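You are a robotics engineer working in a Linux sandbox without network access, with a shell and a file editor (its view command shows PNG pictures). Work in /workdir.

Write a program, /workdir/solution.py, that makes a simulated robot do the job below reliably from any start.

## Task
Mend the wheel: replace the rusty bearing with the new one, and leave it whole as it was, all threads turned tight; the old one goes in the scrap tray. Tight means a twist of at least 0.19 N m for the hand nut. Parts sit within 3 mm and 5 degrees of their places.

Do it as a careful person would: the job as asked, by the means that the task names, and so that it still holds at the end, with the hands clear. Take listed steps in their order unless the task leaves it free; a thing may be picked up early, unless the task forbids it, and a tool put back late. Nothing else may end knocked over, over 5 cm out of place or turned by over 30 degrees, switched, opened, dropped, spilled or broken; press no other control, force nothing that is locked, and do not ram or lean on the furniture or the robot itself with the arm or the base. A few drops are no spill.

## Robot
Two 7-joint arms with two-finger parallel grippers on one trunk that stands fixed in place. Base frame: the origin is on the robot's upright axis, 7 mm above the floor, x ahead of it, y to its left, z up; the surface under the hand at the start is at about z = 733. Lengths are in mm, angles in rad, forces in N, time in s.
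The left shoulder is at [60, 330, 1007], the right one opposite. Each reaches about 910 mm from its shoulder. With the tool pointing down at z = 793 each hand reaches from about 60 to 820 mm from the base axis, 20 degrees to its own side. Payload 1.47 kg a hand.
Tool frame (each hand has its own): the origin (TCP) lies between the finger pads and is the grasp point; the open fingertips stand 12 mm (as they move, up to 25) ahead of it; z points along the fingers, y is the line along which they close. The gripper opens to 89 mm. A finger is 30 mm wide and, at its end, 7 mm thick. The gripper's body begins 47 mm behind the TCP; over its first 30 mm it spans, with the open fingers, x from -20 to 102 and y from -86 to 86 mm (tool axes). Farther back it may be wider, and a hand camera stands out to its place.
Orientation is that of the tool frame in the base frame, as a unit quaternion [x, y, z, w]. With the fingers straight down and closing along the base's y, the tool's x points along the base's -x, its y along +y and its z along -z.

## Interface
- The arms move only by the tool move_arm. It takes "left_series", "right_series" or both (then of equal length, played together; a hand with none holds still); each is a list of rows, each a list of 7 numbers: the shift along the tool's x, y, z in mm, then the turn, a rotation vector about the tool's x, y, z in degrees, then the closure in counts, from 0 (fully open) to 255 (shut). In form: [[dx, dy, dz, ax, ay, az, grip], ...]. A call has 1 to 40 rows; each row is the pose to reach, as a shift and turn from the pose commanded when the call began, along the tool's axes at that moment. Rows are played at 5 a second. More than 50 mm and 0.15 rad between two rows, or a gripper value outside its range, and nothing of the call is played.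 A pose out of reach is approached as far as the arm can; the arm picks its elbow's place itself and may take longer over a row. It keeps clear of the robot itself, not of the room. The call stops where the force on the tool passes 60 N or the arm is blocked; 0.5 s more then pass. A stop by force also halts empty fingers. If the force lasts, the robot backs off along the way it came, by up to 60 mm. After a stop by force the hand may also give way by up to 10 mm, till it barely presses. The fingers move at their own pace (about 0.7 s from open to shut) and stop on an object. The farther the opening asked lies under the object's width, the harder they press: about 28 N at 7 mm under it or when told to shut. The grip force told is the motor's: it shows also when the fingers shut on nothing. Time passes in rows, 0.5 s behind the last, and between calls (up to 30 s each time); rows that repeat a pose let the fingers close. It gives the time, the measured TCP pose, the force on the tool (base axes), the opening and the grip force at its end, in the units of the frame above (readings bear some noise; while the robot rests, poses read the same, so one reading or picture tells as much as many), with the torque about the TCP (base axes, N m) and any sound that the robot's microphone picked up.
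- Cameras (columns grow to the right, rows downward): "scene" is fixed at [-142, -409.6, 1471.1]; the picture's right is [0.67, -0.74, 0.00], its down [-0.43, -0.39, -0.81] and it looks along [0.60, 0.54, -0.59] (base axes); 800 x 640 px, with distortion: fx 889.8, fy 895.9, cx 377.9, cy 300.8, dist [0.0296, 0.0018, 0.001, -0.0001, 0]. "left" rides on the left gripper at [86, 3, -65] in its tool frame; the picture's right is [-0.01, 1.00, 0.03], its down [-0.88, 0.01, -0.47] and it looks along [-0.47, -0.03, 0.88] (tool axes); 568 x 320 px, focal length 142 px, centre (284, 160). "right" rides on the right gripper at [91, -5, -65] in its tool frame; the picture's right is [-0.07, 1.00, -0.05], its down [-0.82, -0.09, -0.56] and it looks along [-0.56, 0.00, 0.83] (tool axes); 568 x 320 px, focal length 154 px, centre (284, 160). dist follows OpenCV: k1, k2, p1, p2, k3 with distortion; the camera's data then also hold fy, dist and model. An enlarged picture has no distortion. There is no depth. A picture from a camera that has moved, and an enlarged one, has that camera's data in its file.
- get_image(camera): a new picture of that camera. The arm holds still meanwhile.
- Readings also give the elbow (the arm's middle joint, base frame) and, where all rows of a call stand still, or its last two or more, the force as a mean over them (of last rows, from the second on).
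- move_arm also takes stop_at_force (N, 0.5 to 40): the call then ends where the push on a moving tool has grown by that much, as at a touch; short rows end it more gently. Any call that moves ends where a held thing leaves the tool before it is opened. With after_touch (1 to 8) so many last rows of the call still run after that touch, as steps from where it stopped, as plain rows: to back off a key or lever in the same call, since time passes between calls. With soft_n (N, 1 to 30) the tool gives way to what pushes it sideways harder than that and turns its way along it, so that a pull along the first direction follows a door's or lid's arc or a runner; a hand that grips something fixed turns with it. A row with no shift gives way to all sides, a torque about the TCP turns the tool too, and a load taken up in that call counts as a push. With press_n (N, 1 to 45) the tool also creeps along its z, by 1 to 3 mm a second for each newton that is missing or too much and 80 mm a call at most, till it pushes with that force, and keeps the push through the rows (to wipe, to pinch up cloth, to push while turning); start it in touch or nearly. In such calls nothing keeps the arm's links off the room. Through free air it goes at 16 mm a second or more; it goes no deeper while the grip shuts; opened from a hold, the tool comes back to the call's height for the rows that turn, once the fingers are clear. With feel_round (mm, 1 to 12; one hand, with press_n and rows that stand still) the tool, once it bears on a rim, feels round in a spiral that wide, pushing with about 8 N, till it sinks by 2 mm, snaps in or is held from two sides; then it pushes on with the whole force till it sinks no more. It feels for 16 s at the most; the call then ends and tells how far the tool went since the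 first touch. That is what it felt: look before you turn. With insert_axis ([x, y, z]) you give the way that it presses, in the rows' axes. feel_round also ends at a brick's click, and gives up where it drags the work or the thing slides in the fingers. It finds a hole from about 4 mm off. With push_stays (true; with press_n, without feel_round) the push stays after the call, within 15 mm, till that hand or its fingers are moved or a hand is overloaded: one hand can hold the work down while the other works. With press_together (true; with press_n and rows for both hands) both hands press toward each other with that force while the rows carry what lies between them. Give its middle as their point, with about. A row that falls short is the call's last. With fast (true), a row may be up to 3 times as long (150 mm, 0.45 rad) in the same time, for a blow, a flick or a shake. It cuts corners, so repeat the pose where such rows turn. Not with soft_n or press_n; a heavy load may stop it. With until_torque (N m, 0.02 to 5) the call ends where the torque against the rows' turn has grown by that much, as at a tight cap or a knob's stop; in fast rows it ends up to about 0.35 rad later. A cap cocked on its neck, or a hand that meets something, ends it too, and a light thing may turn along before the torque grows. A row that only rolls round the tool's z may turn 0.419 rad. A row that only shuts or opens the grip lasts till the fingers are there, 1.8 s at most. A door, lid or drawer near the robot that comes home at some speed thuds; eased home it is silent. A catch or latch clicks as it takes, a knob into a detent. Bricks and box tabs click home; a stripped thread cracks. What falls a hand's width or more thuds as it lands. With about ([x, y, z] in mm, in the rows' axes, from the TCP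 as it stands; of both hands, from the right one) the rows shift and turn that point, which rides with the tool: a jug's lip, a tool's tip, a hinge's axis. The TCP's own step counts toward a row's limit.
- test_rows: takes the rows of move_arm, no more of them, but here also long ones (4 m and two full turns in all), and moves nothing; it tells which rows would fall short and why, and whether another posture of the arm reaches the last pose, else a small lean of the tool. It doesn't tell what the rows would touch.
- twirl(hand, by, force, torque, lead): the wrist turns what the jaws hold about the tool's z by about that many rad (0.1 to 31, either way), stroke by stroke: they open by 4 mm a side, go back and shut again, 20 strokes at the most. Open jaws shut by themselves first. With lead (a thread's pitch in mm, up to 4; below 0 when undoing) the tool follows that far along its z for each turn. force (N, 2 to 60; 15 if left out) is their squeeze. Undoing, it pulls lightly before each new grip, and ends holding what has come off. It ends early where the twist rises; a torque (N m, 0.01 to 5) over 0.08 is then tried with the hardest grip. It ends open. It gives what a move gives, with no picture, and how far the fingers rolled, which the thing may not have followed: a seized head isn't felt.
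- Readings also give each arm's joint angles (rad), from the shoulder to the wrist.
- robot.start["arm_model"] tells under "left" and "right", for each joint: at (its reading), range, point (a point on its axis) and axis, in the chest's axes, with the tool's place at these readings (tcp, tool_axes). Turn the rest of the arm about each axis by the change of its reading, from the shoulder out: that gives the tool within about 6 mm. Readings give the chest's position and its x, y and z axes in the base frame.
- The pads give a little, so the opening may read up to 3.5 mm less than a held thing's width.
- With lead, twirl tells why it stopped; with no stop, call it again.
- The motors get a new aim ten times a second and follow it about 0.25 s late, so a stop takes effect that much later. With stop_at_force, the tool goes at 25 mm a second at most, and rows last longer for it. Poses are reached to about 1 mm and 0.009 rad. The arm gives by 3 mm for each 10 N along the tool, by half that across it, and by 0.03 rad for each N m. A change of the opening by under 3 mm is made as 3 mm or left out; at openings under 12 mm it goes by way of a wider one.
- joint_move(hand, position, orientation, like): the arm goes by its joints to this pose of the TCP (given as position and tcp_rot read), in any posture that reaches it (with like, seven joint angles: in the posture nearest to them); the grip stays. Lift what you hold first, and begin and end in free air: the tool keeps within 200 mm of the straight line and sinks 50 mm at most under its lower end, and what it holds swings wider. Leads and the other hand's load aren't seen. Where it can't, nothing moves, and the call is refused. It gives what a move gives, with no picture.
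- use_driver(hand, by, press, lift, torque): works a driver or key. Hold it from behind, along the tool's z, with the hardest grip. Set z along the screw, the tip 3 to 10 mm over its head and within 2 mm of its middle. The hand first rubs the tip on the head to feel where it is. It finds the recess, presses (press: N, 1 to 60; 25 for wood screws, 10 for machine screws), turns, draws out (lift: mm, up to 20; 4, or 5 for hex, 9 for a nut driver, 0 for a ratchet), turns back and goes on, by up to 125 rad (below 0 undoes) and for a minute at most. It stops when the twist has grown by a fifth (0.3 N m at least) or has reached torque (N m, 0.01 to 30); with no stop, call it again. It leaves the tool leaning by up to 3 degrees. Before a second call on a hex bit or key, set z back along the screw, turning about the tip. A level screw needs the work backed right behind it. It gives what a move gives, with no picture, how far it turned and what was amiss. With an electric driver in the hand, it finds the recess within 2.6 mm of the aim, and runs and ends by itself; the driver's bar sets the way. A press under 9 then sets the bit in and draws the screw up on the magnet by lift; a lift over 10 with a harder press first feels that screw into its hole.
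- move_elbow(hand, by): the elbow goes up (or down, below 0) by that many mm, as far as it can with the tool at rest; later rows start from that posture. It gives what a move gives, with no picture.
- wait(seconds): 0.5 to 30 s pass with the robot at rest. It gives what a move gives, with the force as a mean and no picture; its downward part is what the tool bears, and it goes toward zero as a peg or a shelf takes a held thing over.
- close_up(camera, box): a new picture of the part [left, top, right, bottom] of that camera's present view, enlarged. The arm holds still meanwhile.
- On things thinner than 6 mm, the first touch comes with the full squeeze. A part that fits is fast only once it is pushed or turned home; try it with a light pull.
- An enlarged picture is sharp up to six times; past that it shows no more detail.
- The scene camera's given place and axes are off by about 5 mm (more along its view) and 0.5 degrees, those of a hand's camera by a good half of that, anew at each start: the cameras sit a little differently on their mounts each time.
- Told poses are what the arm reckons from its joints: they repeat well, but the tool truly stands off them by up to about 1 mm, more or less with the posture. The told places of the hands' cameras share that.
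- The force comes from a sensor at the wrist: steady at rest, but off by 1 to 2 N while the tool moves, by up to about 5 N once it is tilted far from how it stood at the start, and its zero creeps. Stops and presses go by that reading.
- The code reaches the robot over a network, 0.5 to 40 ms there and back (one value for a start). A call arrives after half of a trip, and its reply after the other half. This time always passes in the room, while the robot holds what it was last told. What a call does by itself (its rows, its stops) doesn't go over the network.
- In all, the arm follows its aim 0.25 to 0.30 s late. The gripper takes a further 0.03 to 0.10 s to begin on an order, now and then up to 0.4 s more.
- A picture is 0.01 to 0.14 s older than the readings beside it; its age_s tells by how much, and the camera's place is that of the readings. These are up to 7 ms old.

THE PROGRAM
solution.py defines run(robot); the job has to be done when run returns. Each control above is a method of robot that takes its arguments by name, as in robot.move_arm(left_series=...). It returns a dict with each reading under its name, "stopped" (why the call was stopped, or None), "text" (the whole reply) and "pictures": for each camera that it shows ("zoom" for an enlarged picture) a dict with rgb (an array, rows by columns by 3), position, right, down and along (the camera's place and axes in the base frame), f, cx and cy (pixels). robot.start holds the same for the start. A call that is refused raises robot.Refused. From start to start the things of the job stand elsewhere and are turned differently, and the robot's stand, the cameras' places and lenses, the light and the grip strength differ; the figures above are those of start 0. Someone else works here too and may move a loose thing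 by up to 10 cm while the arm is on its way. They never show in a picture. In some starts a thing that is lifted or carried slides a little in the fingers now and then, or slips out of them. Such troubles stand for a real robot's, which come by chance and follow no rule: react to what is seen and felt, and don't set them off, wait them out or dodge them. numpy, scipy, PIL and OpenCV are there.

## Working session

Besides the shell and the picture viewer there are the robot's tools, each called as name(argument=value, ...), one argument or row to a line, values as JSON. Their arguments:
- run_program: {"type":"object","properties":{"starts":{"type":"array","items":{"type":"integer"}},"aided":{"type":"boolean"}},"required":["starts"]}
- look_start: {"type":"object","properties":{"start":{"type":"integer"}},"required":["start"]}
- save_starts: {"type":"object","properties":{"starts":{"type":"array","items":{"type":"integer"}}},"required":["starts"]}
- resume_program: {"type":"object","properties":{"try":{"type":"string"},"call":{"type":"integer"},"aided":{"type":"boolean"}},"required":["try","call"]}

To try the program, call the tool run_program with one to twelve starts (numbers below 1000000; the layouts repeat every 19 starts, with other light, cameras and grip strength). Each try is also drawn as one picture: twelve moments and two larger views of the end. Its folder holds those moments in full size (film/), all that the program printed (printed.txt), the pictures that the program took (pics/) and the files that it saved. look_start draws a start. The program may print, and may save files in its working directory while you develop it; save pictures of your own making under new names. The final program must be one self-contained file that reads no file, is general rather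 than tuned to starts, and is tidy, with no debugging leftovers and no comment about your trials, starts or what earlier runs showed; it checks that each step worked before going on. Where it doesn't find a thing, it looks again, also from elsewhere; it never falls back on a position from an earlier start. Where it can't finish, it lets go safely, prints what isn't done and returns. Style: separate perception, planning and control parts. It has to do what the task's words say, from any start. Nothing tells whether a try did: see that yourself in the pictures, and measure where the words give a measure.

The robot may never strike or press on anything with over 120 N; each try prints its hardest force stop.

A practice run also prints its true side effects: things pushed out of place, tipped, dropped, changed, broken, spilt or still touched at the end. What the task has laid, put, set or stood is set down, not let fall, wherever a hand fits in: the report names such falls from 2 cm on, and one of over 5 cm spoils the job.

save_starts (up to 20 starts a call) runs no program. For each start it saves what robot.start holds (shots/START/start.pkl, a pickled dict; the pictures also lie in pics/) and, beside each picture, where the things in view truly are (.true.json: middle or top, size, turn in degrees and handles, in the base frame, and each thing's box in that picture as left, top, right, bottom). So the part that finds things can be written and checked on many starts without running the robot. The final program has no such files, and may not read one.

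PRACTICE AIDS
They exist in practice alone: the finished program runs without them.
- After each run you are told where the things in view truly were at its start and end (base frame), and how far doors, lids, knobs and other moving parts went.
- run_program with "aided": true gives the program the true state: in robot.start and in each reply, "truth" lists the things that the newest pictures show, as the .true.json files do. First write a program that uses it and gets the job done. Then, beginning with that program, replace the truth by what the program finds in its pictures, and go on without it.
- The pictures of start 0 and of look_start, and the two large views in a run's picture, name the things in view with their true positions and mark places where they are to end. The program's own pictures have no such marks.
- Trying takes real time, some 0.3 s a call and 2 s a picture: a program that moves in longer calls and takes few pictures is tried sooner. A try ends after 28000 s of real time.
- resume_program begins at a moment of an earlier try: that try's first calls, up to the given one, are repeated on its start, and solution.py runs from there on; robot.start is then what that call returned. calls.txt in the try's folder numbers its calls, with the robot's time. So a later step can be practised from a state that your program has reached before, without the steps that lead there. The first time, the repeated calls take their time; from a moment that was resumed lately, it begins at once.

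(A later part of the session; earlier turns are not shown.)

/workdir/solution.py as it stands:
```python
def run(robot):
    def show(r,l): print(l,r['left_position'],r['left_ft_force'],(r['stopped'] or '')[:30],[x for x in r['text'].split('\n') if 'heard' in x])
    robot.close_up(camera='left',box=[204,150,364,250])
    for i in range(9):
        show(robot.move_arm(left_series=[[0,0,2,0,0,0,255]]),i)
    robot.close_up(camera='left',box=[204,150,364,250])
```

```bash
        return (abs(part.seen.axis[2]) > 0.99 and abs(part.foot[2] - self.bench.z) < 3 and len(part.missed) < 2
                and self.depth_in_tray(part.foot) < 0
                and flat_distance(part.foot, self.stack.frame.p) > max(self.girth, 50) + 30)

    def keep_clutter(self, points):
        """Note those of these covered places that no known thing accounts for."""
        unknown = (flat_distance(points, self.stack.frame.p) > 55) & (self.depth_in_tray(points) < -14)
        for part in self.loose:
            unknown &= flat_distance(points, part.foot) > part.radius + 16
        self.clutter = points[unknown]

    def hiding_places(self):
        """Points near which a lost part may lie: unexplained patches, the stack, the tray and the parked wheel."""
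        places, points = [], self.clutter
        while len(points):
            crowd = (flat_distance(points[:, None], points) < 20).sum(axis=1)
            if crowd.max() < 10:
                break
            places.append(points[crowd.argmax()] + 11 * UP)
            points = points[flat_distance(points, places[-1]) > 32]
        ring = unit(lattice(FLAT, 1, 1))
        places += list(self.on_axle(16) + 48 * ring) + list(self.tray_floor + 11 * UP + 34 * ring[::2] @ self.tray.frame.R.T)
        places += [self.on_axle(height) for height in range(55, 156, 20)]
        if "wheel" in self.mounted:
            places += list(self.on_axle(99) + 48 * ring)
        return places + [point for part in self.loose if part.seen.shape is WHEEL for point in part.foot + 44 * UP + 48 * ring]

    def best_pose(self, reach, hold, spot, headings=None, part=None):
        """The pose for a hold at a spot that leaves the hand the most room."""
        obstacles = Obstacles(self, part, spot)
        middle, span = reach.outward(spot), 70 if hold.tilt > 30 else 130
        headings = middle + (np.arange(-span, span + 1, 10) if headings is None else wrap(headings - middle))
        shell = gripper_points(hold.width + hold.play)
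        options = []
        for pose in (hold.pose(spot, heading) for heading in headings if abs(heading - middle) < 150):
            way_down = np.vstack([pose.frame.outer(shell) + rise * UP for rise in (0, 25, 50)])
            room = min(obstacles.gap(way_down), 3 * reach.spare(pose.shifted(60 * UP)), 18)
            if room > 0:
                cost = obstacles.doubt(way_down) + 2 * abs(pose.heading - middle) / span
                options.append((room - cost - (part.distrust(pose) if part else 0), pose))
        if not options:
            raise Trouble("there is no room for the hand")
        return max(options, key=lambda option: option[0])[1]

    def free_spot(self, radius, reaches, reserved=()):
        """A roomy place on the bench that all these arms reach. reserved are posts to be kept free."""
        spots = self.bench.cells[::4, ::4].reshape(-1, 3)
        spots = spots[self.bench.depth_inside(spots) > max(55, radius + 5)]
        spots = spots[[min(reach.spare(Pose(spot + 190 * UP, 0)) for reach in reaches) > 10 for spot in spots]]
        obstacles = Obstacles(self)
        posts = np.vstack([obstacles.known, obstacles.unknown, (*self.on_axle(0), self.girth), *reserved])
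        room = (flat_distance(spots[:, None], posts) - posts[:, 3]).min(axis=1) - radius
        if not len(spots) or room.max() < 3:
            raise Trouble("there is no free place on the bench")
        merit = np.minimum(room, 38) + 0.15 * np.minimum(self.bench.depth_inside(spots) - radius, 80)
        return spots[np.argmax(merit - 0.04 * flat_distance(spots, self.stack.frame.p))]

    def route(self, start, goal, shell):
        """Poses that lead up from start, level over all things and down to goal, for a tool with these outer points."""
        if flat_distance(start.p, goal.p) < 8 and start.angle_to(goal) < 8:
            return [goal]
        obstacles = Obstacles(self)
        obstacles.known = np.vstack([obstacles.known, (*self.on_axle(AXLE.height), 18)])
        height = max(min(start.p[2], goal.p[2]), self.bench.z + 80)
        for pose in [start] + start.steps_to(goal, 15, 10):
            points = pose.at_height(height).frame.outer(shell)
            while obstacles.gap(points) < 7 or points[:, 2].min() < self.bench.z + 58:
                height, points = height + 3, points + 3 * UP
                if height > self.bench.z + 400:
                    raise Trouble("there is no clear way")
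        return [start.at_height(max(height, start.p[2])), goal.at_height(max(height, goal.p[2])), goal]


class Rescue:
    """Grips for a part that lies in any way, each with the tilt at which it is then set down."""
    TILTS = (-20, 0, 22, 45, 60)
    LEAST_TILT, MOST_TILT, RIGHTS_ITSELF = -22.0, 52.0, 26.0
    PLAY = 9.0

    def __init__(self, site, reach, part):
        self.site, self.reach, self.part, self.seen = site, reach, part, part.seen
        self.obstacles = Obstacles(site, part, part.seen.middle)
        self.hull = part.hull - part.seen.middle
        radius, low, high = np.array(WALLS[self.seen.shape]) * site.scale
        self.diameter = 2 * radius
        self.wall = self.seen.frame.outer(np.linspace(low, high, 20)[:, None] * UP) - self.seen.middle
        self.wall_length = high - low

    def best(self):
        """The pose for gripping, and the hold."""
        options = [option for heading, width in self._ways() for tilt in self.TILTS
                   for option in self._grips(Pose(self.seen.middle, heading, tilt), width)]
        if not options:
            raise Trouble(f"the fingers cannot get at the {self.part.name}")
        return max(options, key=lambda option: option[0])[1:]

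    def _ways(self):
        """Headings at which the pads meet the part's wall or else its ends, with its width there."""
        middle, along, upright_share = self.reach.outward(self.seen.middle), bearing_of(self.seen.axis), abs(self.seen.axis[2])
        swings = range(0, 360, 20) if upright_share > 0.95 else (0, 12, -12, 180, 168, 192)
        ways = [(along + swing, self.diameter) for swing in swings]
        if upright_share < 0.6:
            ways += [(along + swing, self.seen.shape.height * self.seen.scale) for swing in (-90, 90)]
        return [(middle + wrap(heading - middle), width) for heading, width in ways if abs(wrap(heading - middle)) < 145]

    def _grips(self, attitude, width):
        R = attitude.frame.R
        opening = np.ptp(self.hull @ R[:, 1]) + self.PLAY if self.seen.shape is not WHEEL else width + self.PLAY
        shell = np.vstack([gripper_points(opening), gripper_points(width)[:20]])
        for aside in (-12, -8, -4, 0, 4, 8, 12):
            for depth in np.arange(14, -10, -2.0):
                middle = np.array([aside, 0, tip_reach(width) - depth])
                pose = attitude.shifted(-R @ middle)
                points, bite = pose.frame.outer(shell), self._bite(R, middle, width)
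                if bite < 2.5 or points[:, 2].min() < self.site.bench.z + 1 or self.reach.spare(pose.shifted(70 * UP)) < 3:
                    continue
                if self.site.depth_in_tray(pose.p) > 0 and points[:, 2].min() < self.site.tray_floor[2] + 1:
                    continue
                room = self.obstacles.gap(np.vstack([points - back * R[:, 2] for back in (0, 15, 30)]))
                if room > 0.5:
                    hold, gain = self._hold(attitude, middle, width, opening)
                    cost = self.obstacles.doubt(points) / 2 + abs(attitude.tilt) / 20 + self.part.distrust(pose)
                    yield 1.5 * min(bite, 8) + 2 * min(room, 4) + gain - cost, pose, hold

    def _bite(self, R, middle, width):
        """How much of the part lies between the pads."""
        def depth_in_pad(points):
            return np.minimum(15 - np.abs(points[..., 0]), tip_reach(width) - points[..., 2])

        if width != self.diameter:
            return depth_in_pad(middle) + 4
        return self.wall_length * np.clip(depth_in_pad(middle + self.wall @ R) / min(2.5, self.wall_length / 4), 0, 1).mean()

    def _hold(self, attitude, middle, width, opening):
        """The hold that sets the part down as nearly upright as can be, and what that is worth."""
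        R, shape = attitude.frame.R, self.seen.shape
        ends = [self.seen.axis @ R] + [-self.seen.axis @ R] * (shape is not CAP or self.seen.axis[2] < -0.5)
        upright_at = min((np.degrees(np.arctan2(end[0], -end[2])) for end in ends), key=lambda tilt: abs(tilt - 15))
        tilt = np.clip(upright_at, self.LEAST_TILT, self.MOST_TILT)
        rights = width == self.diameter and abs(tilt - upright_at) < self.RIGHTS_ITSELF
        tilt = tilt if rights else attitude.tilt
        up = upward(tilt)
        underside = (self.hull @ R @ up).min()
        fall = max(underside - ((gripper_points(width) - middle) @ up).min(), 0)
        hold = Hold("rescue", middle + (underside - fall) * up, tilt, width, opening - width)
        return hold, 12 * rights - fall


EOF
python - <<'EOF'
p='/workdir/src/31_hand.py'; s=open(p).read()
s=s.replace("    PLAY = 14.0\n    GIVE = 0.3\n","")
s=s.replace("self.part = self.hold = None\n\n    @property\n    def shell","self.part = self.hold = self.carried = None\n\n    @property\n    def shell")
a=s.index("        if self.part:\n            disc"); b=s.index("        return np.vstack(points)")
s=s[:a]+'''        if self.part:
            hull = self.part.seen.shape.hull
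            points += [self.carried.outer(hull[::len(hull) // 100] * self.part.seen.scale), [self.hold.foot]]
'''+s[b:]
s=s.replace('self.pose.heading - np.degrees(','self.pose.heading - self.side * np.degrees(')
a=s.index("    def press(self, force):"); b=s.index("    def _along_thread(")
s=s[:a]+'''    def feel_in(self):
        """Feel round with a light push till the held part sinks."""
        self._play([[0.0] * 6 + [self.closure]], press_n=10, feel_round=5, insert_axis=[float(v) for v in -self.aim.R[2]])
        self._take_measured_pose()
        self.check_hold()

    def close_on(self, width):
        self.grip(0)
        if abs(self.opening - width) > 3.6:
            raise Trouble(f"the fingers shut to {self.opening:.0f} mm, not {width:.0f}")

    def check_hold(self):
        if self.part and not self.has_hold:
            raise Trouble(f"the {self.part.name} has left the fingers")

    def note_hold(self, part, hold):
        self.part, self.hold = part, replace(hold, width=self.opening)
        self.carried = self.tool.inverse() @ part.seen.frame
        self.carried = self.carried.shifted(-self.tool.inner(part.seen.middle) * [0, 1, 0])

    def take(self, part, hold, pose, from_bench=False):
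        """Bring the fingers round a part and shut them. from_bench has them feel for the bench first."""
        if from_bench:
            sweep = (tip_reach(hold.width) - tip_reach(hold.width + hold.play)) * np.cos(np.radians(hold.tilt))
            rise = self.touch_down(pose.shifted(-(sweep + 0.4) * UP))
            blocked = rise > 2.5
            self.move(pose.shifted(rise * UP))
        else:
            near = pose.shifted(5 * unit(self.pose.p - pose.p))
            blocked = self.move(near, stop_at_force=5) or self.move(pose, step=2.0, stop_at_force=5)
            blocked = blocked and np.linalg.norm(self.tool.p - pose.p) > 2.5
        if blocked:
            raise Trouble(f"a finger met something beside the {part.name}")
        self.close_on(hold.width)
        self.note_hold(part, replace(hold, foot=self.tool.inner(pose.frame.outer(hold.foot)) * [1, 0, 1]))

    def lift(self, by, step=10.0):
        self.travel(self.pose.shifted(by * UP), step=step)
        self.check_hold()

    def forget_part(self):
        self.part.seen = replace(self.part.seen, frame=self.tool @ self.carried)
        self.part = self.hold = self.carried = None

    def let_go(self):
        self.grip(self.hold.width + self.hold.play)
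        self.forget_part()

'''+s[b:]
s=s.replace("self.hold.width + self.PLAY","self.hold.width + self.hold.play").replace('        dbg("risen", risen)\n','')
open(p,'w').write(s)
EOF
cat > src/40_job.py <<'EOF'
# ======================================================================================
# The job
# ======================================================================================

class Crew:
    """Both hands at the bench: getting about, and finding out where things are."""
    SURE = 0.5
    LOOKOUTS = ((-130, 200, 300), (-20, 215, 270), (-220, 150, 240))

    def __init__(self, robot):
        self.link = Link(robot)
        self.hands = [Hand(self.link, name) for name in ("left", "right")]
        self.site = self.worker = None
        self.lookouts = itertools.cycle(self.LOOKOUTS)
        self.missing = []

    def other(self, hand):
        return self.hands[hand is self.hands[0]]

    @staticmethod
    def spare(hand, spot):
        return hand.reach.spare(Pose(spot + 130 * UP, 0)) - 8

    def hand_for(self, spot, preferred):
        return preferred if self.spare(preferred, spot) > 0 else max(self.hands, key=lambda hand: self.spare(hand, spot))

    def rest_pose(self, hand):
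        spot = np.array([300.0, hand.side * 480, self.site.bench.z + 310])
        return Pose(spot, hand.reach.outward(spot))

    def rest(self, hand):
        pose = self.rest_pose(hand)
        if np.linalg.norm(hand.pose.p - pose.p) > 10:
            hand.travel(*self.site.route(hand.pose, pose, hand.shell))

    def go(self, hand, goal):
        """Bring a hand to a pose, with the other one out of the way."""
        self.rest(self.other(hand))
        hand.travel(*self.site.route(hand.pose, goal, hand.shell), step=30 if hand.part else 45)
        hand.check_hold()

    def look_out(self, foot, offset):
        """Put both hands where their cameras overlook the bench, and return what they see."""
        for hand in sorted(self.hands, key=lambda hand: hand.side * hand.pose.p[1]):
            spot = foot + np.multiply(offset, [1, hand.side, 1])
            pose = Pose(spot, hand.reach.outward(spot), 40)
            hand.set_opening(FULL_OPENING)
            if self.site:
                while Obstacles(self.site).gap(pose.frame.outer(hand.shell)) < 25:
                    pose = pose.shifted(-10 * self.site.bench.sides[-1][0])
                hand.travel(*self.site.route(hand.pose, pose, hand.shell))
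            else:
                hand.travel(pose)
        return [hand.camera.look() for hand in self.hands]

    def survey(self):
        """Find the wheel, the bench and the tray."""
        cameras = [hand.camera for hand in self.hands]
        views = [camera.look() for camera in (*cameras, Camera(self.link, "scene"))]
        foot = spot_wheel(views)
        views = self.look_out(foot, next(self.lookouts)) + views
        for camera, *own in zip(cameras, views, views[2:]):
            camera.mount = mount_from_fingers(camera.finger_views())
            for view in own:
                view.frame = view.told @ camera.mount
        close = [camera.close_up(foot + 90 * UP, 100, view) for camera, view in zip(cameras, views)]
        guesses = [Sighting(WHOLE_STACK, upright(*foot), scale) for scale in (0.9, 0.95, 1.0)]
        stack = scan(close, guesses, lattice(np.eye(3), 30, 3), 1.6)[0]
        stack = refine(close, stack, np.eye(3), resize=True, reaches=(4, 2.5, 1.5, 1.2))
        dbg("far", stack.frame.p, stack.scale, stack.score)
        if stack.score < 0.4:
            raise Trouble("the wheel is not to be seen")
        self.site = Site(Bench(views, stack.frame.p), stack)
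        self.worker = max(self.hands, key=lambda hand: self.spare(hand, foot))
        self.map_bench(views)

    def map_bench(self, views):
        site, cells = self.site, self.site.bench.cells[::2, ::2]
        covered = site.bench.covered(views, site.girth)[::2, ::2]
        likely = (ndimage.uniform_filter(covered * 1.0, 22) > 0.2) & (flat_distance(cells, site.stack.frame.p) > 90)
        tray = spot_tray(views, cells[likely] + TRAY_HEIGHT * UP)
        if not site.tray or scan(views, [site.tray], lattice(FLAT, 6, 2), 2.2)[0].score < 0.6 * tray.score:
            site.tray = tray
        for part in list(site.loose):
            if covered[flat_distance(cells, part.foot) < part.radius].mean() < 0.3:
                self.note_missing(part)
        site.keep_clutter(cells[covered])
        dbg("map", site.tray.frame.p, site.tray.scale, site.tray.score, [(round(bearing_of(n)), d) for n, d in site.bench.sides])

    def gauge(self):
        """Feel the bench's height, then fit the stack and the working camera to each other from three sides."""
        site, hand = self.site, self.worker
        pose = site.best_pose(hand.reach, Hold.by_tips("feel", 30, 0), site.free_spot(40, [hand.reach]))
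        hand.set_opening(30)
        self.go(hand, pose.shifted(58 * UP))
        rise = hand.touch_down(pose, doubt=8)
        dbg("bench", site.bench.z, rise)
        if rise > 8:
            site.clutter = np.vstack([site.clutter, pose.at_height(site.bench.z).p])
            raise Trouble("something lies where the bench seemed bare")
        views = []
        for swing in (-110, 110, 0):
            self.hover_over_axle(swing)
            views.append(hand.camera.close_up(site.on_axle(100), 70))
        stack = refine(views, site.stack, np.eye(3), resize=True, reaches=(3, 1.8))
        stack = replace(stack, frame=upright(*stack.frame.p[:2], site.bench.z + rise))
        hand.camera.mount, site.stack = mount_from_stack(hand.camera.finger_views(), views, stack, hand.camera.mount)
        dbg("stack", site.stack.frame.p, site.stack.scale, site.stack.score)
        site.bench.foot[2] += rise
        site.tray = replace(site.tray, frame=site.tray.frame.shifted(rise * UP))
        for part in site.loose:
            part.seen = replace(part.seen, frame=part.seen.frame.shifted(rise * UP))

    def hover_over_axle(self, swing=0.0):
        spot = self.site.on_axle(0) + 185 * UP
        self.worker.set_opening(FULL_OPENING)
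        self.go(self.worker, Pose(spot, self.worker.reach.outward(spot) + swing))

    def note_missing(self, part):
        if part in self.site.loose:
            self.site.loose.remove(part)
        self.missing.append(part)

    def passes_for(self, part, found, view):
        """Whether a find has the part's colour and is not some other part."""
        others = [*self.site.loose, *self.site.mounted.values()]
        warm = found.shape in (CAP, SPACER) or part.name == "rusty bearing"
        return ((found.warmth(view) > RUSTY) == warm and found.middle[2] > self.site.bench.z - 2 and not any(
            other is not part and other.seen.shape is found.shape and np.linalg.norm(other.seen.middle - found.middle) < 12
            for other in others))

    def search(self, part):
        """Look for a part from one lookout after the other, until it is found."""
        site, shape, best = self.site, part.seen.shape, None
        for offset in self.LOOKOUTS:
            wides = self.look_out(site.bench.foot, offset)
            if len(site.mounted) < len(SEATS) or offset is not self.LOOKOUTS[0]:
                self.map_bench(wides)
            places = sorted(site.hiding_places(), key=lambda place: flat_distance(place, part.seen.middle))
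            patches = [place for place in places if place[2] < site.bench.z + 13.5]
            for standing, place in [(True, place) for place in patches[::-1]] + [(False, place) for place in places]:
                views = [hand.camera.close_up(place, shape.radius + 32, wide)
                         for hand, wide in zip(self.hands, wides) if wide.sees(place)]
                if standing:
                    spot = np.array([*place[:2], site.bench.z])
                    finds = [(find_standing([view], shape, site.scale, spot, 30), view) for view in views]
                else:
                    finds = [(find_fallen(views, shape, site.scale, place, 24), view) for view in views[1:]]
                for found, view in finds:
                    dbg("  cand", standing, place, found.middle, found.axis, round(found.score, 2), round(found.warmth(view), 2))
                    if found.score > (best.score if best else 0.3) and self.passes_for(part, found, view):
                        best = found
                if best and best.score > (0.72 if standing else 0.6):
                    break
            if best and best.score > self.SURE:
                break
        if not best:
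            raise Trouble(f"the {part.name} is not to be seen")
        dbg("found", part.name, best.middle, best.axis, best.score)
        part.seen, part.missed = best, []
        self.missing.remove(part)
        site.loose.append(part)
        site.keep_clutter(site.clutter)

    def look_at_seat(self, name):
        """See the topmost part on the axle from above. Returns its fit and the view."""
        site, part = self.site, self.site.mounted[name]
        self.hover_over_axle()
        seated = site.seated(SEATS[name])
        view = self.worker.camera.close_up(seated.middle + 4 * UP, seated.shape.radius + 16)
        found = find_on_axle(view, site.stack, name, tuple(site.mounted)[:-1])
        dbg("seat", name, found.frame.p - site.stack.frame.p, round(found.score, 2), "warmth", round(found.warmth(view), 2))
        if found.score < 0.45:
            self.note_missing(site.mounted.pop(name))
            raise Trouble(f"the {part.name} is not on the axle")
        part.seen = replace(seated, frame=seated.frame.shifted(found.frame.p - site.stack.frame.p))
        part.seen = part.seen.turned(bearing_of(found.frame.R[:, 0]) * UP)
        return found, view

    def look_at_standing(self, hand, part, hold):
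        """Hover over a part on the bench and see just where it stands. Returns whether it stands as expected."""
        site, flipped = self.site, part.flipped
        spot = np.array([*part.foot[:2], site.bench.z])
        pose = site.best_pose(hand.reach, hold, spot, part=part)
        hand.set_opening(hold.width + 30)
        self.go(hand, pose.at_height(spot[2] + max(part.height + 50, 82)))
        view = hand.camera.close_up(spot + part.height / 2 * UP, part.radius + 20)
        found = find_standing([view], part.seen.shape, site.scale, spot, 16)
        dbg("standing", part.name, found.middle, found.middle - part.seen.middle, found.axis[2], round(found.score, 2), "warmth", round(found.warmth(view), 2))
        if found.score < 0.55:
            self.note_missing(part)
            raise Trouble(f"the {part.name} is not where it was")
        part.seen = found
        return part.flipped == flipped

    def look_at_fallen(self, hand, part):
        """See from several sides just how a part lies."""
        site, middle, views = self.site, part.seen.middle, []
        hand.set_opening(FULL_OPENING)
        for pose in site.viewpoints(hand.reach, part):
            self.go(hand, pose)
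            views.append(hand.camera.close_up(middle, part.seen.shape.radius + 22))
        found = find_fallen(views, part.seen.shape, site.scale, middle, 15)
        dbg("fallen", part.name, found.middle, found.middle - middle, found.axis, round(found.score, 2), len(views))
        if found.score < 0.4:
            self.note_missing(part)
            raise Trouble(f"the {part.name} is not where it seemed to be")
        part.seen = found

    def look_at_tray(self, hand):
        """Make sure of the tray's place, from a pose that has it in front of the fingers."""
        site = self.site
        heading = hand.reach.outward(site.tray.frame.p)
        spot = site.tray.frame.p + turn(heading * UP) @ [-95, 0, 165]
        self.go(hand, Pose(spot, heading, hand.hold.tilt if hand.part else 20))
        view = hand.camera.look()
        places = site.tray.frame.p + lattice(FLAT, 120, 4)
        tray = spot_tray([view], places[flat_distance(places, site.stack.frame.p) > 90])
        dbg("tray", tray.frame.p, tray.frame.p - site.tray.frame.p, tray.scale, tray.score)
        if tray.score < 0.4:
            raise Trouble("the tray is not to be seen")
        site.tray = refine([view], tray, FLAT, [UP], resize=True, reaches=(4, 2))
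        site.keep_clutter(site.clutter)
        return view


class Job(Crew):
    """The repair, as a series of steps that each start from what is known by then."""
    SETBACKS = 25

    def __init__(self, robot):
        super().__init__(robot)
        self.new = self.rusty = None
        self.wanted = {}
        self.scrapped = False
        self.fast = 0

    # ---- on the bench ----

    def pick_up(self, hand, part, use):
        site = self.site
        hold = site.hold_for(use, on_bench=True)
        if not self.look_at_standing(hand, part, hold):
            return
        headings = bearing_of(part.seen.frame.R[:, 0]) + np.arange(22.5, 360, 45) if use == "nut" else None
        pose = site.best_pose(hand.reach, hold, part.foot, headings, part)
        hand.set_opening(hold.width + hold.play)
        hand.travel(pose.at_height(hand.pose.p[2]), pose.at_height(part.foot[2] + max(part.height, 20) + 34), step=20)
        part.missed.append(pose)
        hand.take(part, hold, pose, from_bench=GRIPS[use][1] < 2)
        part.missed.clear()
        site.loose.remove(part)
        hand.lift(30)

    def rescue(self, hand, part):
        """Pick up a part that has fallen."""
        site = self.site
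        self.look_at_fallen(hand, part)
        if site.stands_free(part):
            return
        pose, hold = Rescue(site, hand.reach, part).best()
        dbg("rescue", pose, hold)
        before = pose.shifted(-30 * pose.frame.R[:, 2])
        hand.set_opening(hold.width + hold.play)
        self.go(hand, before)
        part.missed.append(pose)
        hand.take(part, hold, pose)
        part.missed.clear()
        site.loose.remove(part)
        clear = before if flat_distance(part.foot, site.stack.frame.p) > 12 else pose.at_height(site.bench.z + 200)
        hand.travel(pose.shifted(4 * UP), clear, step=8)

    def set_down(self, hand, spot):
        part, pose = hand.part, self.site.best_pose(hand.reach, hand.hold, spot)
        self.go(hand, pose.shifted(40 * UP))
        rise = hand.touch_down(pose)
        dbg("set down", part.name, spot, pose.heading, "rise", rise)
        if rise > 10:
            self.site.clutter = np.vstack([self.site.clutter, spot])
            raise Trouble(f"the {part.name} met something on its way down")
        hand.let_go()
        hand.lift(50, step=15)
        lean = np.cross(part.seen.axis * np.sign(part.seen.axis[2]), UP)
        if np.linalg.norm(lean) < 0.6:
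            part.seen = part.seen.turned(unit(lean) * np.degrees(np.arcsin(np.linalg.norm(lean))))
        part.seen = replace(part.seen, frame=part.seen.frame.shifted(spot - part.foot))
        self.site.loose.append(part)

    def park(self, hand, for_hands=()):
        site, reserved = self.site, []
        if "wheel" in site.mounted and self.rusty is None:
            reserved = [(*site.free_spot(site.girth, [self.worker.reach]), site.girth)]
        reaches = [each.reach for each in (hand, self.worker, *for_hands)]
        self.set_down(hand, site.free_spot(hand.part.seen.shape.radius * site.scale, reaches, reserved))

    def scrap(self, hand):
        if self.hand_for(self.site.tray_floor, hand) is hand:
            self.look_at_tray(hand)
        if self.hand_for(self.site.tray_floor, hand) is hand:
            self.set_down(hand, self.site.tray_floor)
            self.scrapped = True
        else:
            self.park(hand, self.hands)

    def turn_over(self, giver):
        """Pass a part from hand to hand, which leaves it the other way up."""
        site, taker, part = self.site, self.other(giver), giver.part
        place, across = np.array([400.0, 0, site.bench.z + 260]), np.array([0.0, giver.side, 0])
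        self.go(giver, Pose(place + 60 * across, -90 * giver.side))
        giver.travel(Pose(place + 25 * across, -90 * giver.side, 90, 45))
        if part.seen.shape is CAP:
            hold = Hold.by_tips("cap", giver.hold.width, 9.5 * site.scale)
        else:
            hold = site.hold_for("bearing's body" if part.flipped else "upper bearing", on_bench=False)
        facing = Pose(place, -90 * taker.side, 90, 45)
        middle = facing.frame.R @ (hold.foot - [0, 0, part.height / 2])
        offered = replace(part.seen, frame=giver.tool @ giver.carried)
        pose = replace(facing, p=offered.middle - middle)
        taker.set_opening(FULL_OPENING)
        taker.travel(pose.shifted(-120 * across), pose.shifted(-30 * across))
        giver.check_hold()
        view = taker.camera.close_up(offered.middle, 35)
        found = refine([view], scan([view], [offered], lattice(np.eye(3), 5, 1), 0.7)[0], np.eye(3))
        dbg("offered", (found.middle - offered.middle) @ taker.tool.R, found.score)
        taker.set_opening(hold.width + hold.play)
        if taker.move(pose, stop_at_force=8):
            raise Trouble("the hands met")
        taker.close_on(hold.width)
        giver.let_go()
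        taker.note_hold(part, hold)
        self.part_hands()

    def part_hands(self):
        """Draw back the hands that face each other, and let their fingers point down again."""
        for hand in sorted(self.hands, key=lambda hand: hand.part is not None):
            if hand.pose.tilt > 65 or hand.pose.roll:
                back = hand.pose.shifted([0, (10 if hand.part else 100) * hand.side, 0])
                hand.travel(back, step=20)
                hand.travel(Pose(back.p, hand.reach.outward(back.p)) if hand.part else self.rest_pose(hand))
            if hand.part:
                hand.part.seen = replace(hand.part.seen, frame=hand.tool @ hand.carried)

    # ---- at the axle ----

    def take_from_seat(self, name, swing=0.0):
        """Grip the topmost part on the axle, with the wrist swung about that far round; the nut by its flats."""
        site, hand, part = self.site, self.worker, self.site.mounted[name]
        heading = hand.reach.outward(part.foot) + swing
        if name == "nut":
            heading = hand.middle_heading + swing
            heading += wrap(bearing_of(part.seen.frame.R[:, 0]) + 22.5 - heading, 45)
        hold = site.hold_for(name, on_bench=False)
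        pose = hold.pose(part.foot, heading)
        hand.set_opening(hold.width + hold.play)
        hand.travel(pose.at_height(hand.pose.p[2]), pose.at_height(part.foot[2] + part.height + 34), step=20)
        hand.take(part, hold, pose)

    def lift_off(self, name):
        site, hand = self.site, self.worker
        way = site.on_axle(AXLE.height)[2] + 8 - hand.tool.outer(hand.hold.foot)[2]
        hand.lift(way, step=3 if name == "cap" else 8)
        del site.mounted[name]

    def take_off(self, name):
        hand, part = self.worker, self.site.mounted[name]
        found, view = self.look_at_seat(name)
        if name == "lower bearing" or name == "upper bearing" and found.warmth(view) > RUSTY:
            self.rusty, self.wanted[name], part.name = part, self.new, "rusty bearing"
        self.take_from_seat(name, -hand.STROKE / 2 * (name == "nut"))
        if name == "nut":
            hand.unscrew()
        self.lift_off(name)

    def has_slid(self, hand):
        """Whether the held part is no longer as it was gripped."""
        guess = replace(hand.part.seen, frame=hand.tool @ hand.carried)
        kept, slid = find_in_hand(hand.camera.close_up(guess.middle, guess.shape.radius + 12), guess)
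        shift, lean = (slid.middle - guess.middle) @ hand.tool.R, np.degrees(np.arccos(min(slid.axis @ guess.axis, 1)))
        dbg("held", hand.part.name, round(kept.score, 2), round(slid.score, 2), shift, round(lean, 1))
        return slid.score > kept.score + 0.15 and (flat_distance(slid.middle, guess.middle) > 2.5 or lean > 5)

    def put_on(self, name):
        """Lower the held part along the axle until it bears."""
        site, hand, seat = self.site, self.worker, SEATS[name]
        over = site.on_axle(AXLE.height) + 8 * UP
        self.go(hand, hand.hold.pose(over, hand.reach.outward(over)))
        if name == "nut":
            hand.travel(hand.hold.pose(over, hand.middle_heading + hand.STROKE / 2))
        hand.hold = replace(hand.hold, use="again")
        if self.has_slid(hand):
            raise Trouble(f"the {hand.part.name} has slid in the fingers")
        site.mounted[name] = hand.part
        first_touch = hand.hold.pose(site.on_axle(seat.foot + (9 if name == "nut" else 0)), hand.pose.heading)
        for _ in range(3):
            rise = hand.touch_down(hand.pose.at_height(first_touch.p[2]), force=5)
            dbg("put on", name, rise)
            if rise < 4:
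                return self.drive_home(name)
            hand.feel_in()
        self.lift_off(name)
        raise Trouble(f"the {hand.part.name} does not go down to its seat")

    def drive_home(self, name):
        site, hand = self.site, self.worker
        home = hand.hold.pose(site.on_axle(SEATS[name].foot), hand.pose.heading)
        if name == "nut":
            hand.screw_on(home)
        elif name not in ("washer", "spacer"):
            rise = hand.touch_down(hand.pose, force=30)
            dbg("pressed", hand.tool.p[2] - home.p[2])
        hand.let_go()
        hand.lift(site.bench.z + 185 - hand.pose.p[2], step=15)
        self.driven = name

    def centre_washer(self):
        """Shut the fingers on the washer from two sides, about the axle."""
        site, hand = self.site, self.worker
        for swing in (90, 0):
            site.mounted["washer"].seen = site.seated(SEATS["washer"])
            self.take_from_seat("washer", swing)
            hand.let_go()
            hand.lift(12)

    def press_from_above(self, name):
        """Press a push fit home with the fingertips."""
        hand, part = self.worker, self.site.mounted[name]
        width = {"cap": 0, "wheel": 38}.get(name, 27) * self.site.scale
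        pose = Hold.by_tips("press", width, part.height, GRIPS[name][2]).pose(part.foot, hand.pose.heading)
        hand.set_opening(width)
        hand.travel(pose.at_height(max(hand.pose.p[2], pose.p[2] + 8)), pose.shifted(8 * UP), step=20, dwell=3)
        hand.touch_down(pose, force=5)
        hand.touch_down(hand.pose, force=40, doubt=8)
        hand.lift(10)

    def make_fast(self, name):
        """Check the topmost part, and see to it if it does not sit as it should."""
        site, hand = self.site, self.worker
        off = self.look_at_seat(name)[0].frame.p - site.stack.frame.p
        self.tries += 1
        if name == "nut":
            if self.driven != name:
                self.take_from_seat(name, hand.STROKE / 2)
                return self.drive_home(name)
        elif name == "washer":
            if np.linalg.norm(off) > 1.2 and self.tries < 3:
                return self.centre_washer()
        elif off[2] > 5:
            self.take_from_seat(name)
            return self.lift_off(name)
        elif (off[2] > 1.2 or self.driven != name) and self.tries < 3 and name != "spacer":
            self.driven = name
            return self.press_from_above(name)
        self.fast, self.tries = len(site.mounted), 0

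    # ---- the order of work ----

    def fetch(self, part, name):
        """Take up a part from the bench with a grip that suits what comes next; name is its seat, if any."""
        by_top = "cap's rim" if part.seen.shape is CAP else "upper bearing" if part.flipped else "bearing's body"
        if name is None:
            self.pick_up(self.hand_for(part.foot, self.hand_for(self.site.tray_floor, self.worker)), part, by_top)
        elif part.flipped != SEATS[name].flipped:
            self.pick_up(self.hand_for(part.foot, self.other(self.worker)), part, by_top)
        else:
            self.pick_up(self.hand_for(part.foot, self.worker), part, name)

    def deliver(self, hand, name):
        """Bring the held part to where it belongs now; name is the seat that is to be filled next."""
        part, use = hand.part, hand.hold.use
        if use == "rescue":
            self.park(hand)
        elif part is self.rusty:
            self.scrap(hand)
        elif not self.scrapped or part is not self.wanted.get(name):
            self.park(hand)
        elif part.flipped != SEATS[name].flipped:
            self.turn_over(hand)
        elif hand is self.worker and use == name:
            self.put_on(name)
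        else:
            self.park(hand)

    def step(self):
        """Do the next thing that is to be done. Returns whether there was one."""
        site = self.site
        if site is None:
            self.survey()
            self.new = Part("new bearing", self.site.seated(SEATS["lower bearing"]))
            self.missing.append(self.new)
            return True
        top, empty = ([None] + list(SEATS) + [None])[len(site.mounted):][:2]
        holder = next((hand for hand in self.hands if hand.part), None)
        strays = [part for part in site.loose if not (site.stands_free(part) or part is self.rusty and self.scrapped)]
        if holder:
            self.deliver(holder, empty)
        elif self.missing:
            self.search(self.missing[0])
        elif not self.wanted:
            self.gauge()
            self.wanted = dict(site.mounted)
        elif strays:
            self.rescue(self.hand_for(strays[0].foot, self.worker), strays[0])
        elif self.rusty is None or self.rusty in site.mounted.values():
            self.fast, self.driven, self.tries = len(site.mounted) - 1, None, 0
            self.take_off(top)
        elif not self.scrapped:
            self.fetch(self.rusty, None)
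        elif self.fast < len(site.mounted):
            self.make_fast(top)
        elif empty:
            self.fetch(self.wanted[empty], empty)
        else:
            return False
        return True

    def recover(self):
        """After a setback: note what has been lost, and get the hands into free air."""
        self.link.call("wait", seconds=1.5)
        for hand in self.hands if self.site else ():
            part = hand.part
            on_axle = part in self.site.mounted.values()
            if part and (on_axle or not hand.has_hold):
                hand.let_go()
                if not on_axle:
                    self.note_missing(part)
            elif not part and hand.closure == hand.SHUT:
                hand.grip(hand.opening + 10)
            if hand.pose.p[2] < self.site.bench.z + 185:
                hand.move(hand.pose.shifted(-30 * hand.pose.frame.R[:, 2] if self.aside(hand) else 30 * UP), stop_at_force=15)
        self.part_hands()

    def aside(self, hand):
        return flat_distance(hand.pose.p, self.site.stack.frame.p) > 15

    def work(self):
        setbacks = 0
        while setbacks < self.SETBACKS:
            try:
                if setbacks:
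                    self.recover()
                while self.step():
                    pass
                break
            except Trouble as trouble:
                print(f"Setback: {trouble}"[:90])
                dbg("TROUBLE", trouble)
                setbacks += 1
        for hand in self.hands:
            self.rest(hand)


def run(robot):
    Job(robot).work()
EOF
python - <<'EOF'
p='/workdir/src/21_site.py'; s=open(p).read()
s=s.replace('''    def free_spot(''','''    def viewpoints(self, reach, part):
        """Up to three poses from which the hand's camera sees a part past the stack, from sides well apart."""
        obstacles, middle = Obstacles(self), part.seen.middle
        marks = (part.hull[::7] - self.stack.frame.p) / self.scale
        options = []
        for swing, ahead, aside in itertools.product((-100, -50, 0, 50, 100), (-90, -30, 20), (-70, 0, 70)):
            heading = reach.outward(middle) + swing
            pose = Pose(middle + turn(heading * UP) @ [ahead, aside, 75], heading, 10)
            while obstacles.gap(pose.frame.outer(gripper_points(FULL_OPENING))) < 15 and pose.p[2] < self.bench.z + 230:
                pose = pose.shifted(10 * UP)
            if flat_distance(pose.p, self.stack.frame.p) < 130:
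                pose = pose.at_height(max(pose.p[2], self.bench.z + 180))
            eye = pose.frame.outer([88, 0, -65])
            if reach.spare(pose) > 5 and pose.p[2] < self.bench.z + 230:
                shown = obstacles.stack.shows(marks, (eye - self.stack.frame.p) / self.scale).mean()
                options.append((shown - abs(swing) / 1500 - (aside != 0) * (ahead + 100) / 400, unit(eye - middle), pose))
        chosen = []
        for merit, side, pose in sorted(options, key=lambda option: -option[0]):
            if all(side @ other < 0.85 for other, _ in chosen) and (len(chosen) < 2 or merit > 0.7):
                chosen.append((side, pose))
        if len(chosen) < 2:
            raise Trouble(f"the {part.name} lies out of reach")
        return sorted((pose for _, pose in chosen[:3]), key=lambda pose: pose.heading)

    def free_spot(''')
open(p,'w').write(s)
p='/workdir/src/10_shapes.py'; s=open(p).read()
s=s.replace("TRAY_HEIGHT, TRAY_FLOOR = 30.0, 4.0","TRAY_HEIGHT, TRAY_FLOOR = 30.0, 4.0\nRUSTY = 0.35")
open(p,'w').write(s)
EOF
sed -i 's/        self.lookouts = itertools.cycle(self.LOOKOUTS)/        self.surveys = 0/; s/views = self.look_out(foot, next(self.lookouts)) + views/self.surveys += 1\n        views = self.look_out(foot, self.LOOKOUTS[0 if self.surveys % 2 else 2]) + views/' src/40_job.py
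python - <<'EOF'
exec(open('/workdir/dev/lib.py').read())
for d in sorted(glob.glob('/workdir/runs/01[13]_*')):
    L=open(d+'/log.txt').read(); r=Run(os.path.basename(d))
    m=re.search(r'stack \[(.*?)\] (\S+)',L); st=Sighting(WHOLE_STACK,upright(*map(float,m[1].split())),float(m[2]))
    out=[]
    for n,name in re.findall(r'#(\d+) seat ([a-z ]+?) -?\d',L):
        v=r.view(int(n)); names=list(SEATS); f=find_on_axle(v,st,name,tuple(names[:names.index(name)]))
        out.append(f"{name[:3]} {f.score:.2f}/{f.warmth(v):.2f}"+(str((f.frame.p-st.frame.p)[:2].round(1)) if name=='washer' else ''))
    print(d[-8:],' '.join(out))
EOF
```

```text
1_start0 cap 0.94/1.24 nut 0.79/0.13 was 0.90/-0.00[ 0.  -0.1] upp 0.93/0.02 whe 0.83/0.06 spa 0.90/1.14 low 0.74/1.00 low 0.88/0.12 spa 0.91/1.02 whe 0.85/0.06 upp 0.94/0.02 was 0.91/-0.00[-0.3  0.2] nut 0.77/0.11
1_start5 cap 0.95/1.39 nut 0.83/0.12 was 0.93/0.01[ 0.2 -0.2] upp 0.95/0.88 upp 0.92/0.04
3_start1 cap 0.94/1.36 nut 0.80/0.07 was 0.92/-0.01[ 0.4 -0.1] upp 0.96/0.76
_start13 cap 0.87/1.23 nut 0.77/0.10
3_start2 cap 0.95/1.40 nut 0.79/-0.05 was 0.96/-0.18[-0.1 -0.5] upp 0.96/0.73
3_start3 cap 0.90/1.15 nut 0.79/0.13 was 0.93/0.05[ 0.5 -0. ] upp 0.89/0.05 whe 0.86/0.08 spa 0.93/0.88 low 0.81/0.91
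3_start4 cap 0.93/1.69 nut 0.82/0.09 was 0.92/-0.01[0.5 0. ] upp 0.93/0.01 whe 0.88/0.02 spa 0.90/1.05 low 0.80/1.07
3_start6 cap 0.91/1.60
3_start8 cap 0.95/1.84 nut 0.79/0.11 was 0.94/0.01[-0.2 -0.1] upp 0.96/0.94 upp 0.91/0.04 was 0.93/0.02[ 0.2 -1.5] nut 0.80/0.11 cap 0.90/1.83
3_start9 cap 0.93/1.81 nut 0.77/0.12 was 0.92/0.02[0.1 0.2] upp 0.91/0.05 whe 0.84/0.06 spa 0.89/1.18 low 0.82/0.98
```

```bash
cd /workdir && ls && wc -l src/*.py dev/*.py && cat build.sh lg.sh sg.sh && cat dev/shim.py
```

```text
__pycache__
build.sh
dev
lg.sh
pics
runs
sg.sh
shots
solution.py
src
start0
tools_list.py
    77 src/00_head.py
   169 src/10_shapes.py
   253 src/11_view.py
   161 src/12_bench.py
    69 src/20_planning.py
   321 src/21_site.py
   125 src/30_control.py
   144 src/31_hand.py
   554 src/40_job.py
    83 dev/base.py
    59 dev/calib.py
    25 dev/e1.py
    22 dev/e2.py
    16 dev/e3.py
    14 dev/e4.py
    13 dev/e5.py
    26 dev/e6.py
    22 dev/e7.py
    11 dev/e8.py
    19 dev/fing.py
    28 dev/lib.py
    10 dev/mont.py
    27 dev/prof.py
    72 dev/shim.py
    19 dev/t1.py
    21 dev/t2.py
    18 dev/t3.py
    16 dev/t4.py
  2394 total
#!/bin/bash
# build.sh [run call] : development build ; build.sh final : clean build
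cd /workdir
if [ "$1" = final ]; then cat src/*.py | grep -v '^ *dbg(' > solution.py; python -m py_compile solution.py; exit; fi
cat src/*.py dev/shim.py > solution.py
if [ -n "$1" ]; then python -c "
import base64,zlib
print('RESUME=($2,',repr(base64.b64encode(zlib.compress(open('runs/$1/state_$2.pkl','rb').read())).decode()),')')" >> solution.py; else echo 'RESUME=None' >> solution.py; fi
[ -n "$3" ] && cat $3 >> solution.py
python -m py_compile solution.py
#!/bin/bash
# lg.sh run from to [width]: detailed log of calls from..to
awk -v a=$2 -v b=$3 '{n=substr($1,2)+0} n>=a && n<=b' /workdir/runs/$1/log.txt | sed 's/np.float64//g; s/\([0-9]\.[0-9][0-9]\)[0-9]*/\1/g; s/  */ /g; s/stopped in row/SR/; s/the force on the tool changed/dF/; s/stop_at_force/saf/; s/, /,/g' | cut -c1-${4:-170}
#!/bin/bash
grep -v '^#[0-9]*    ' /workdir/runs/$1/log.txt | grep -v 'cand\|STEP' | awk -v a=${2:-0} -v b=${3:-99999} '{n=substr($1,2)+0} n>=a && n<=b' | sed 's/np.float64//g; s/\([0-9]\.[0-9][0-9]\)[0-9]*/\1/g; s/  */ /g' | cut -c1-170

# ---- dev shim ----
import pickle as _pk, time as _time
np.set_printoptions(precision=2, suppress=True, linewidth=170)
_LOG=open('log.txt','w'); _VIEWS=[]; _N=[0]
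def dbg(*a):
    print(f'#{_N[0]}',*a,file=_LOG,flush=True)
_call=Link.call
def _c(self,name,**kw):
    r=_call(self,name,**kw); _N[0]+=1
    if 'left_position' in r:
        for h in ('left','right'):
            if h+'_series' in kw or kw.get('hand')==h or (name=='wait' and r[h+'_finger_force']>5):
                F=Frame(np.array(r[h+'_position']),Rotation.from_quat(r[h+'_tcp_rot']).as_matrix()); P=Pose.of(F)
                extra=[l for l in r['text'].split('\n') if not l.startswith(('left_','right_','chest','t:','stops so far','left joints','right joints'))]
                dbg(f"   {name[:5]} {h[0]} t={r['t']} p={F.p} h={P.heading:.1f} tl={P.tilt:.1f} F={r[h+'_ft_force']} Mz={r[h+'_moment'][2]} o={r[h+'_opening']} q={np.round(r[h+'_joint angles'][4:],1)}",
                    {k:v for k,v in kw.items() if not k.endswith('series')} or '', [e.replace('the force on the tool changed by as much as was asked','dF').split('; the commanded')[0][:150] for e in extra] or '')
    return r
Link.call=_c
_view=Camera._view
def _v(self,picture):
    v=_view(self,picture); v.n=_N[0]
    _VIEWS.append((_N[0],self.name,{k:x for k,x in picture.items() if k!='rgb'},(self.mount.p,self.mount.R),v.hand and (v.hand[0].p,v.hand[0].R,v.hand[1])))
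    return v
Camera._view=_v
_run=run
def run(robot):
    t=_time.time(); c=_time.process_time()
    try: _run(robot)
    finally:
        _pk.dump(_VIEWS,open('views.pkl','wb')); dbg('real',_time.time()-t,'cpu',_time.process_time()-c)

# ---- state saving for resume ----
import io as _io, os as _os
def _named():
    g=globals(); d={k:v for k,v in g.items() if isinstance(v,(Shape,Wires)) or (isinstance(v,type) and v.__module__==Shape.__module__)}
    return d
def _enc(o,memo):
    for k,v in _NAMED.items():
        if v is o: return ('N',k)
    if isinstance(o,Link): return ('L',)
    if type(o).__name__ in _NAMED and type(o) is _NAMED[type(o).__name__]:
        if id(o) in memo: return ('R',id(o))
        memo[id(o)]=1; return ('O',type(o).__name__,id(o),{k:_enc(v,memo) for k,v in o.__dict__.items()})
    if isinstance(o,list): return ('l',[_enc(v,memo) for v in o])
    if isinstance(o,tuple): return ('t',[_enc(v,memo) for v in o])
    if isinstance(o,dict): return ('d',{k:_enc(v,memo) for k,v in o.items()})
    return ('v',o)
def _dec(e,memo,link):
    t=e[0]
    if t=='N': return _NAMED[e[1]]
    if t=='L': return link
    if t=='R': return memo[e[1]]
    if t=='O':
        o=object.__new__(_NAMED[e[1]]); memo[e[2]]=o
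        for k,v in e[3].items(): o.__dict__[k]=_dec(v,memo,link)
        return o
    if t=='l': return [_dec(v,memo,link) for v in e[1]]
    if t=='t': return tuple(_dec(v,memo,link) for v in e[1])
    if t=='d': return {k:_dec(v,memo,link) for k,v in e[1].items()}
    return e[1]
_NAMED=_named()
_step=Job.step; _init=Job.__init__
def _s(self):
    _pk.dump(_enc(self,{}),open(f'state_{_N[0]}.pkl','wb')); dbg('STEP t=',self.link.readings['t'])
    return _step(self)
Job.step=_s
def _i(self,robot):
    if RESUME is None: return _init(self,robot)
    self.__dict__.update(_dec(_pk.loads(__import__('zlib').decompress(__import__('base64').b64decode(RESUME[1]))),{},Link(robot)).__dict__); _N[0]=RESUME[0]
    self.link.call('wait',seconds=0.5)
Job.__init__=_i
```

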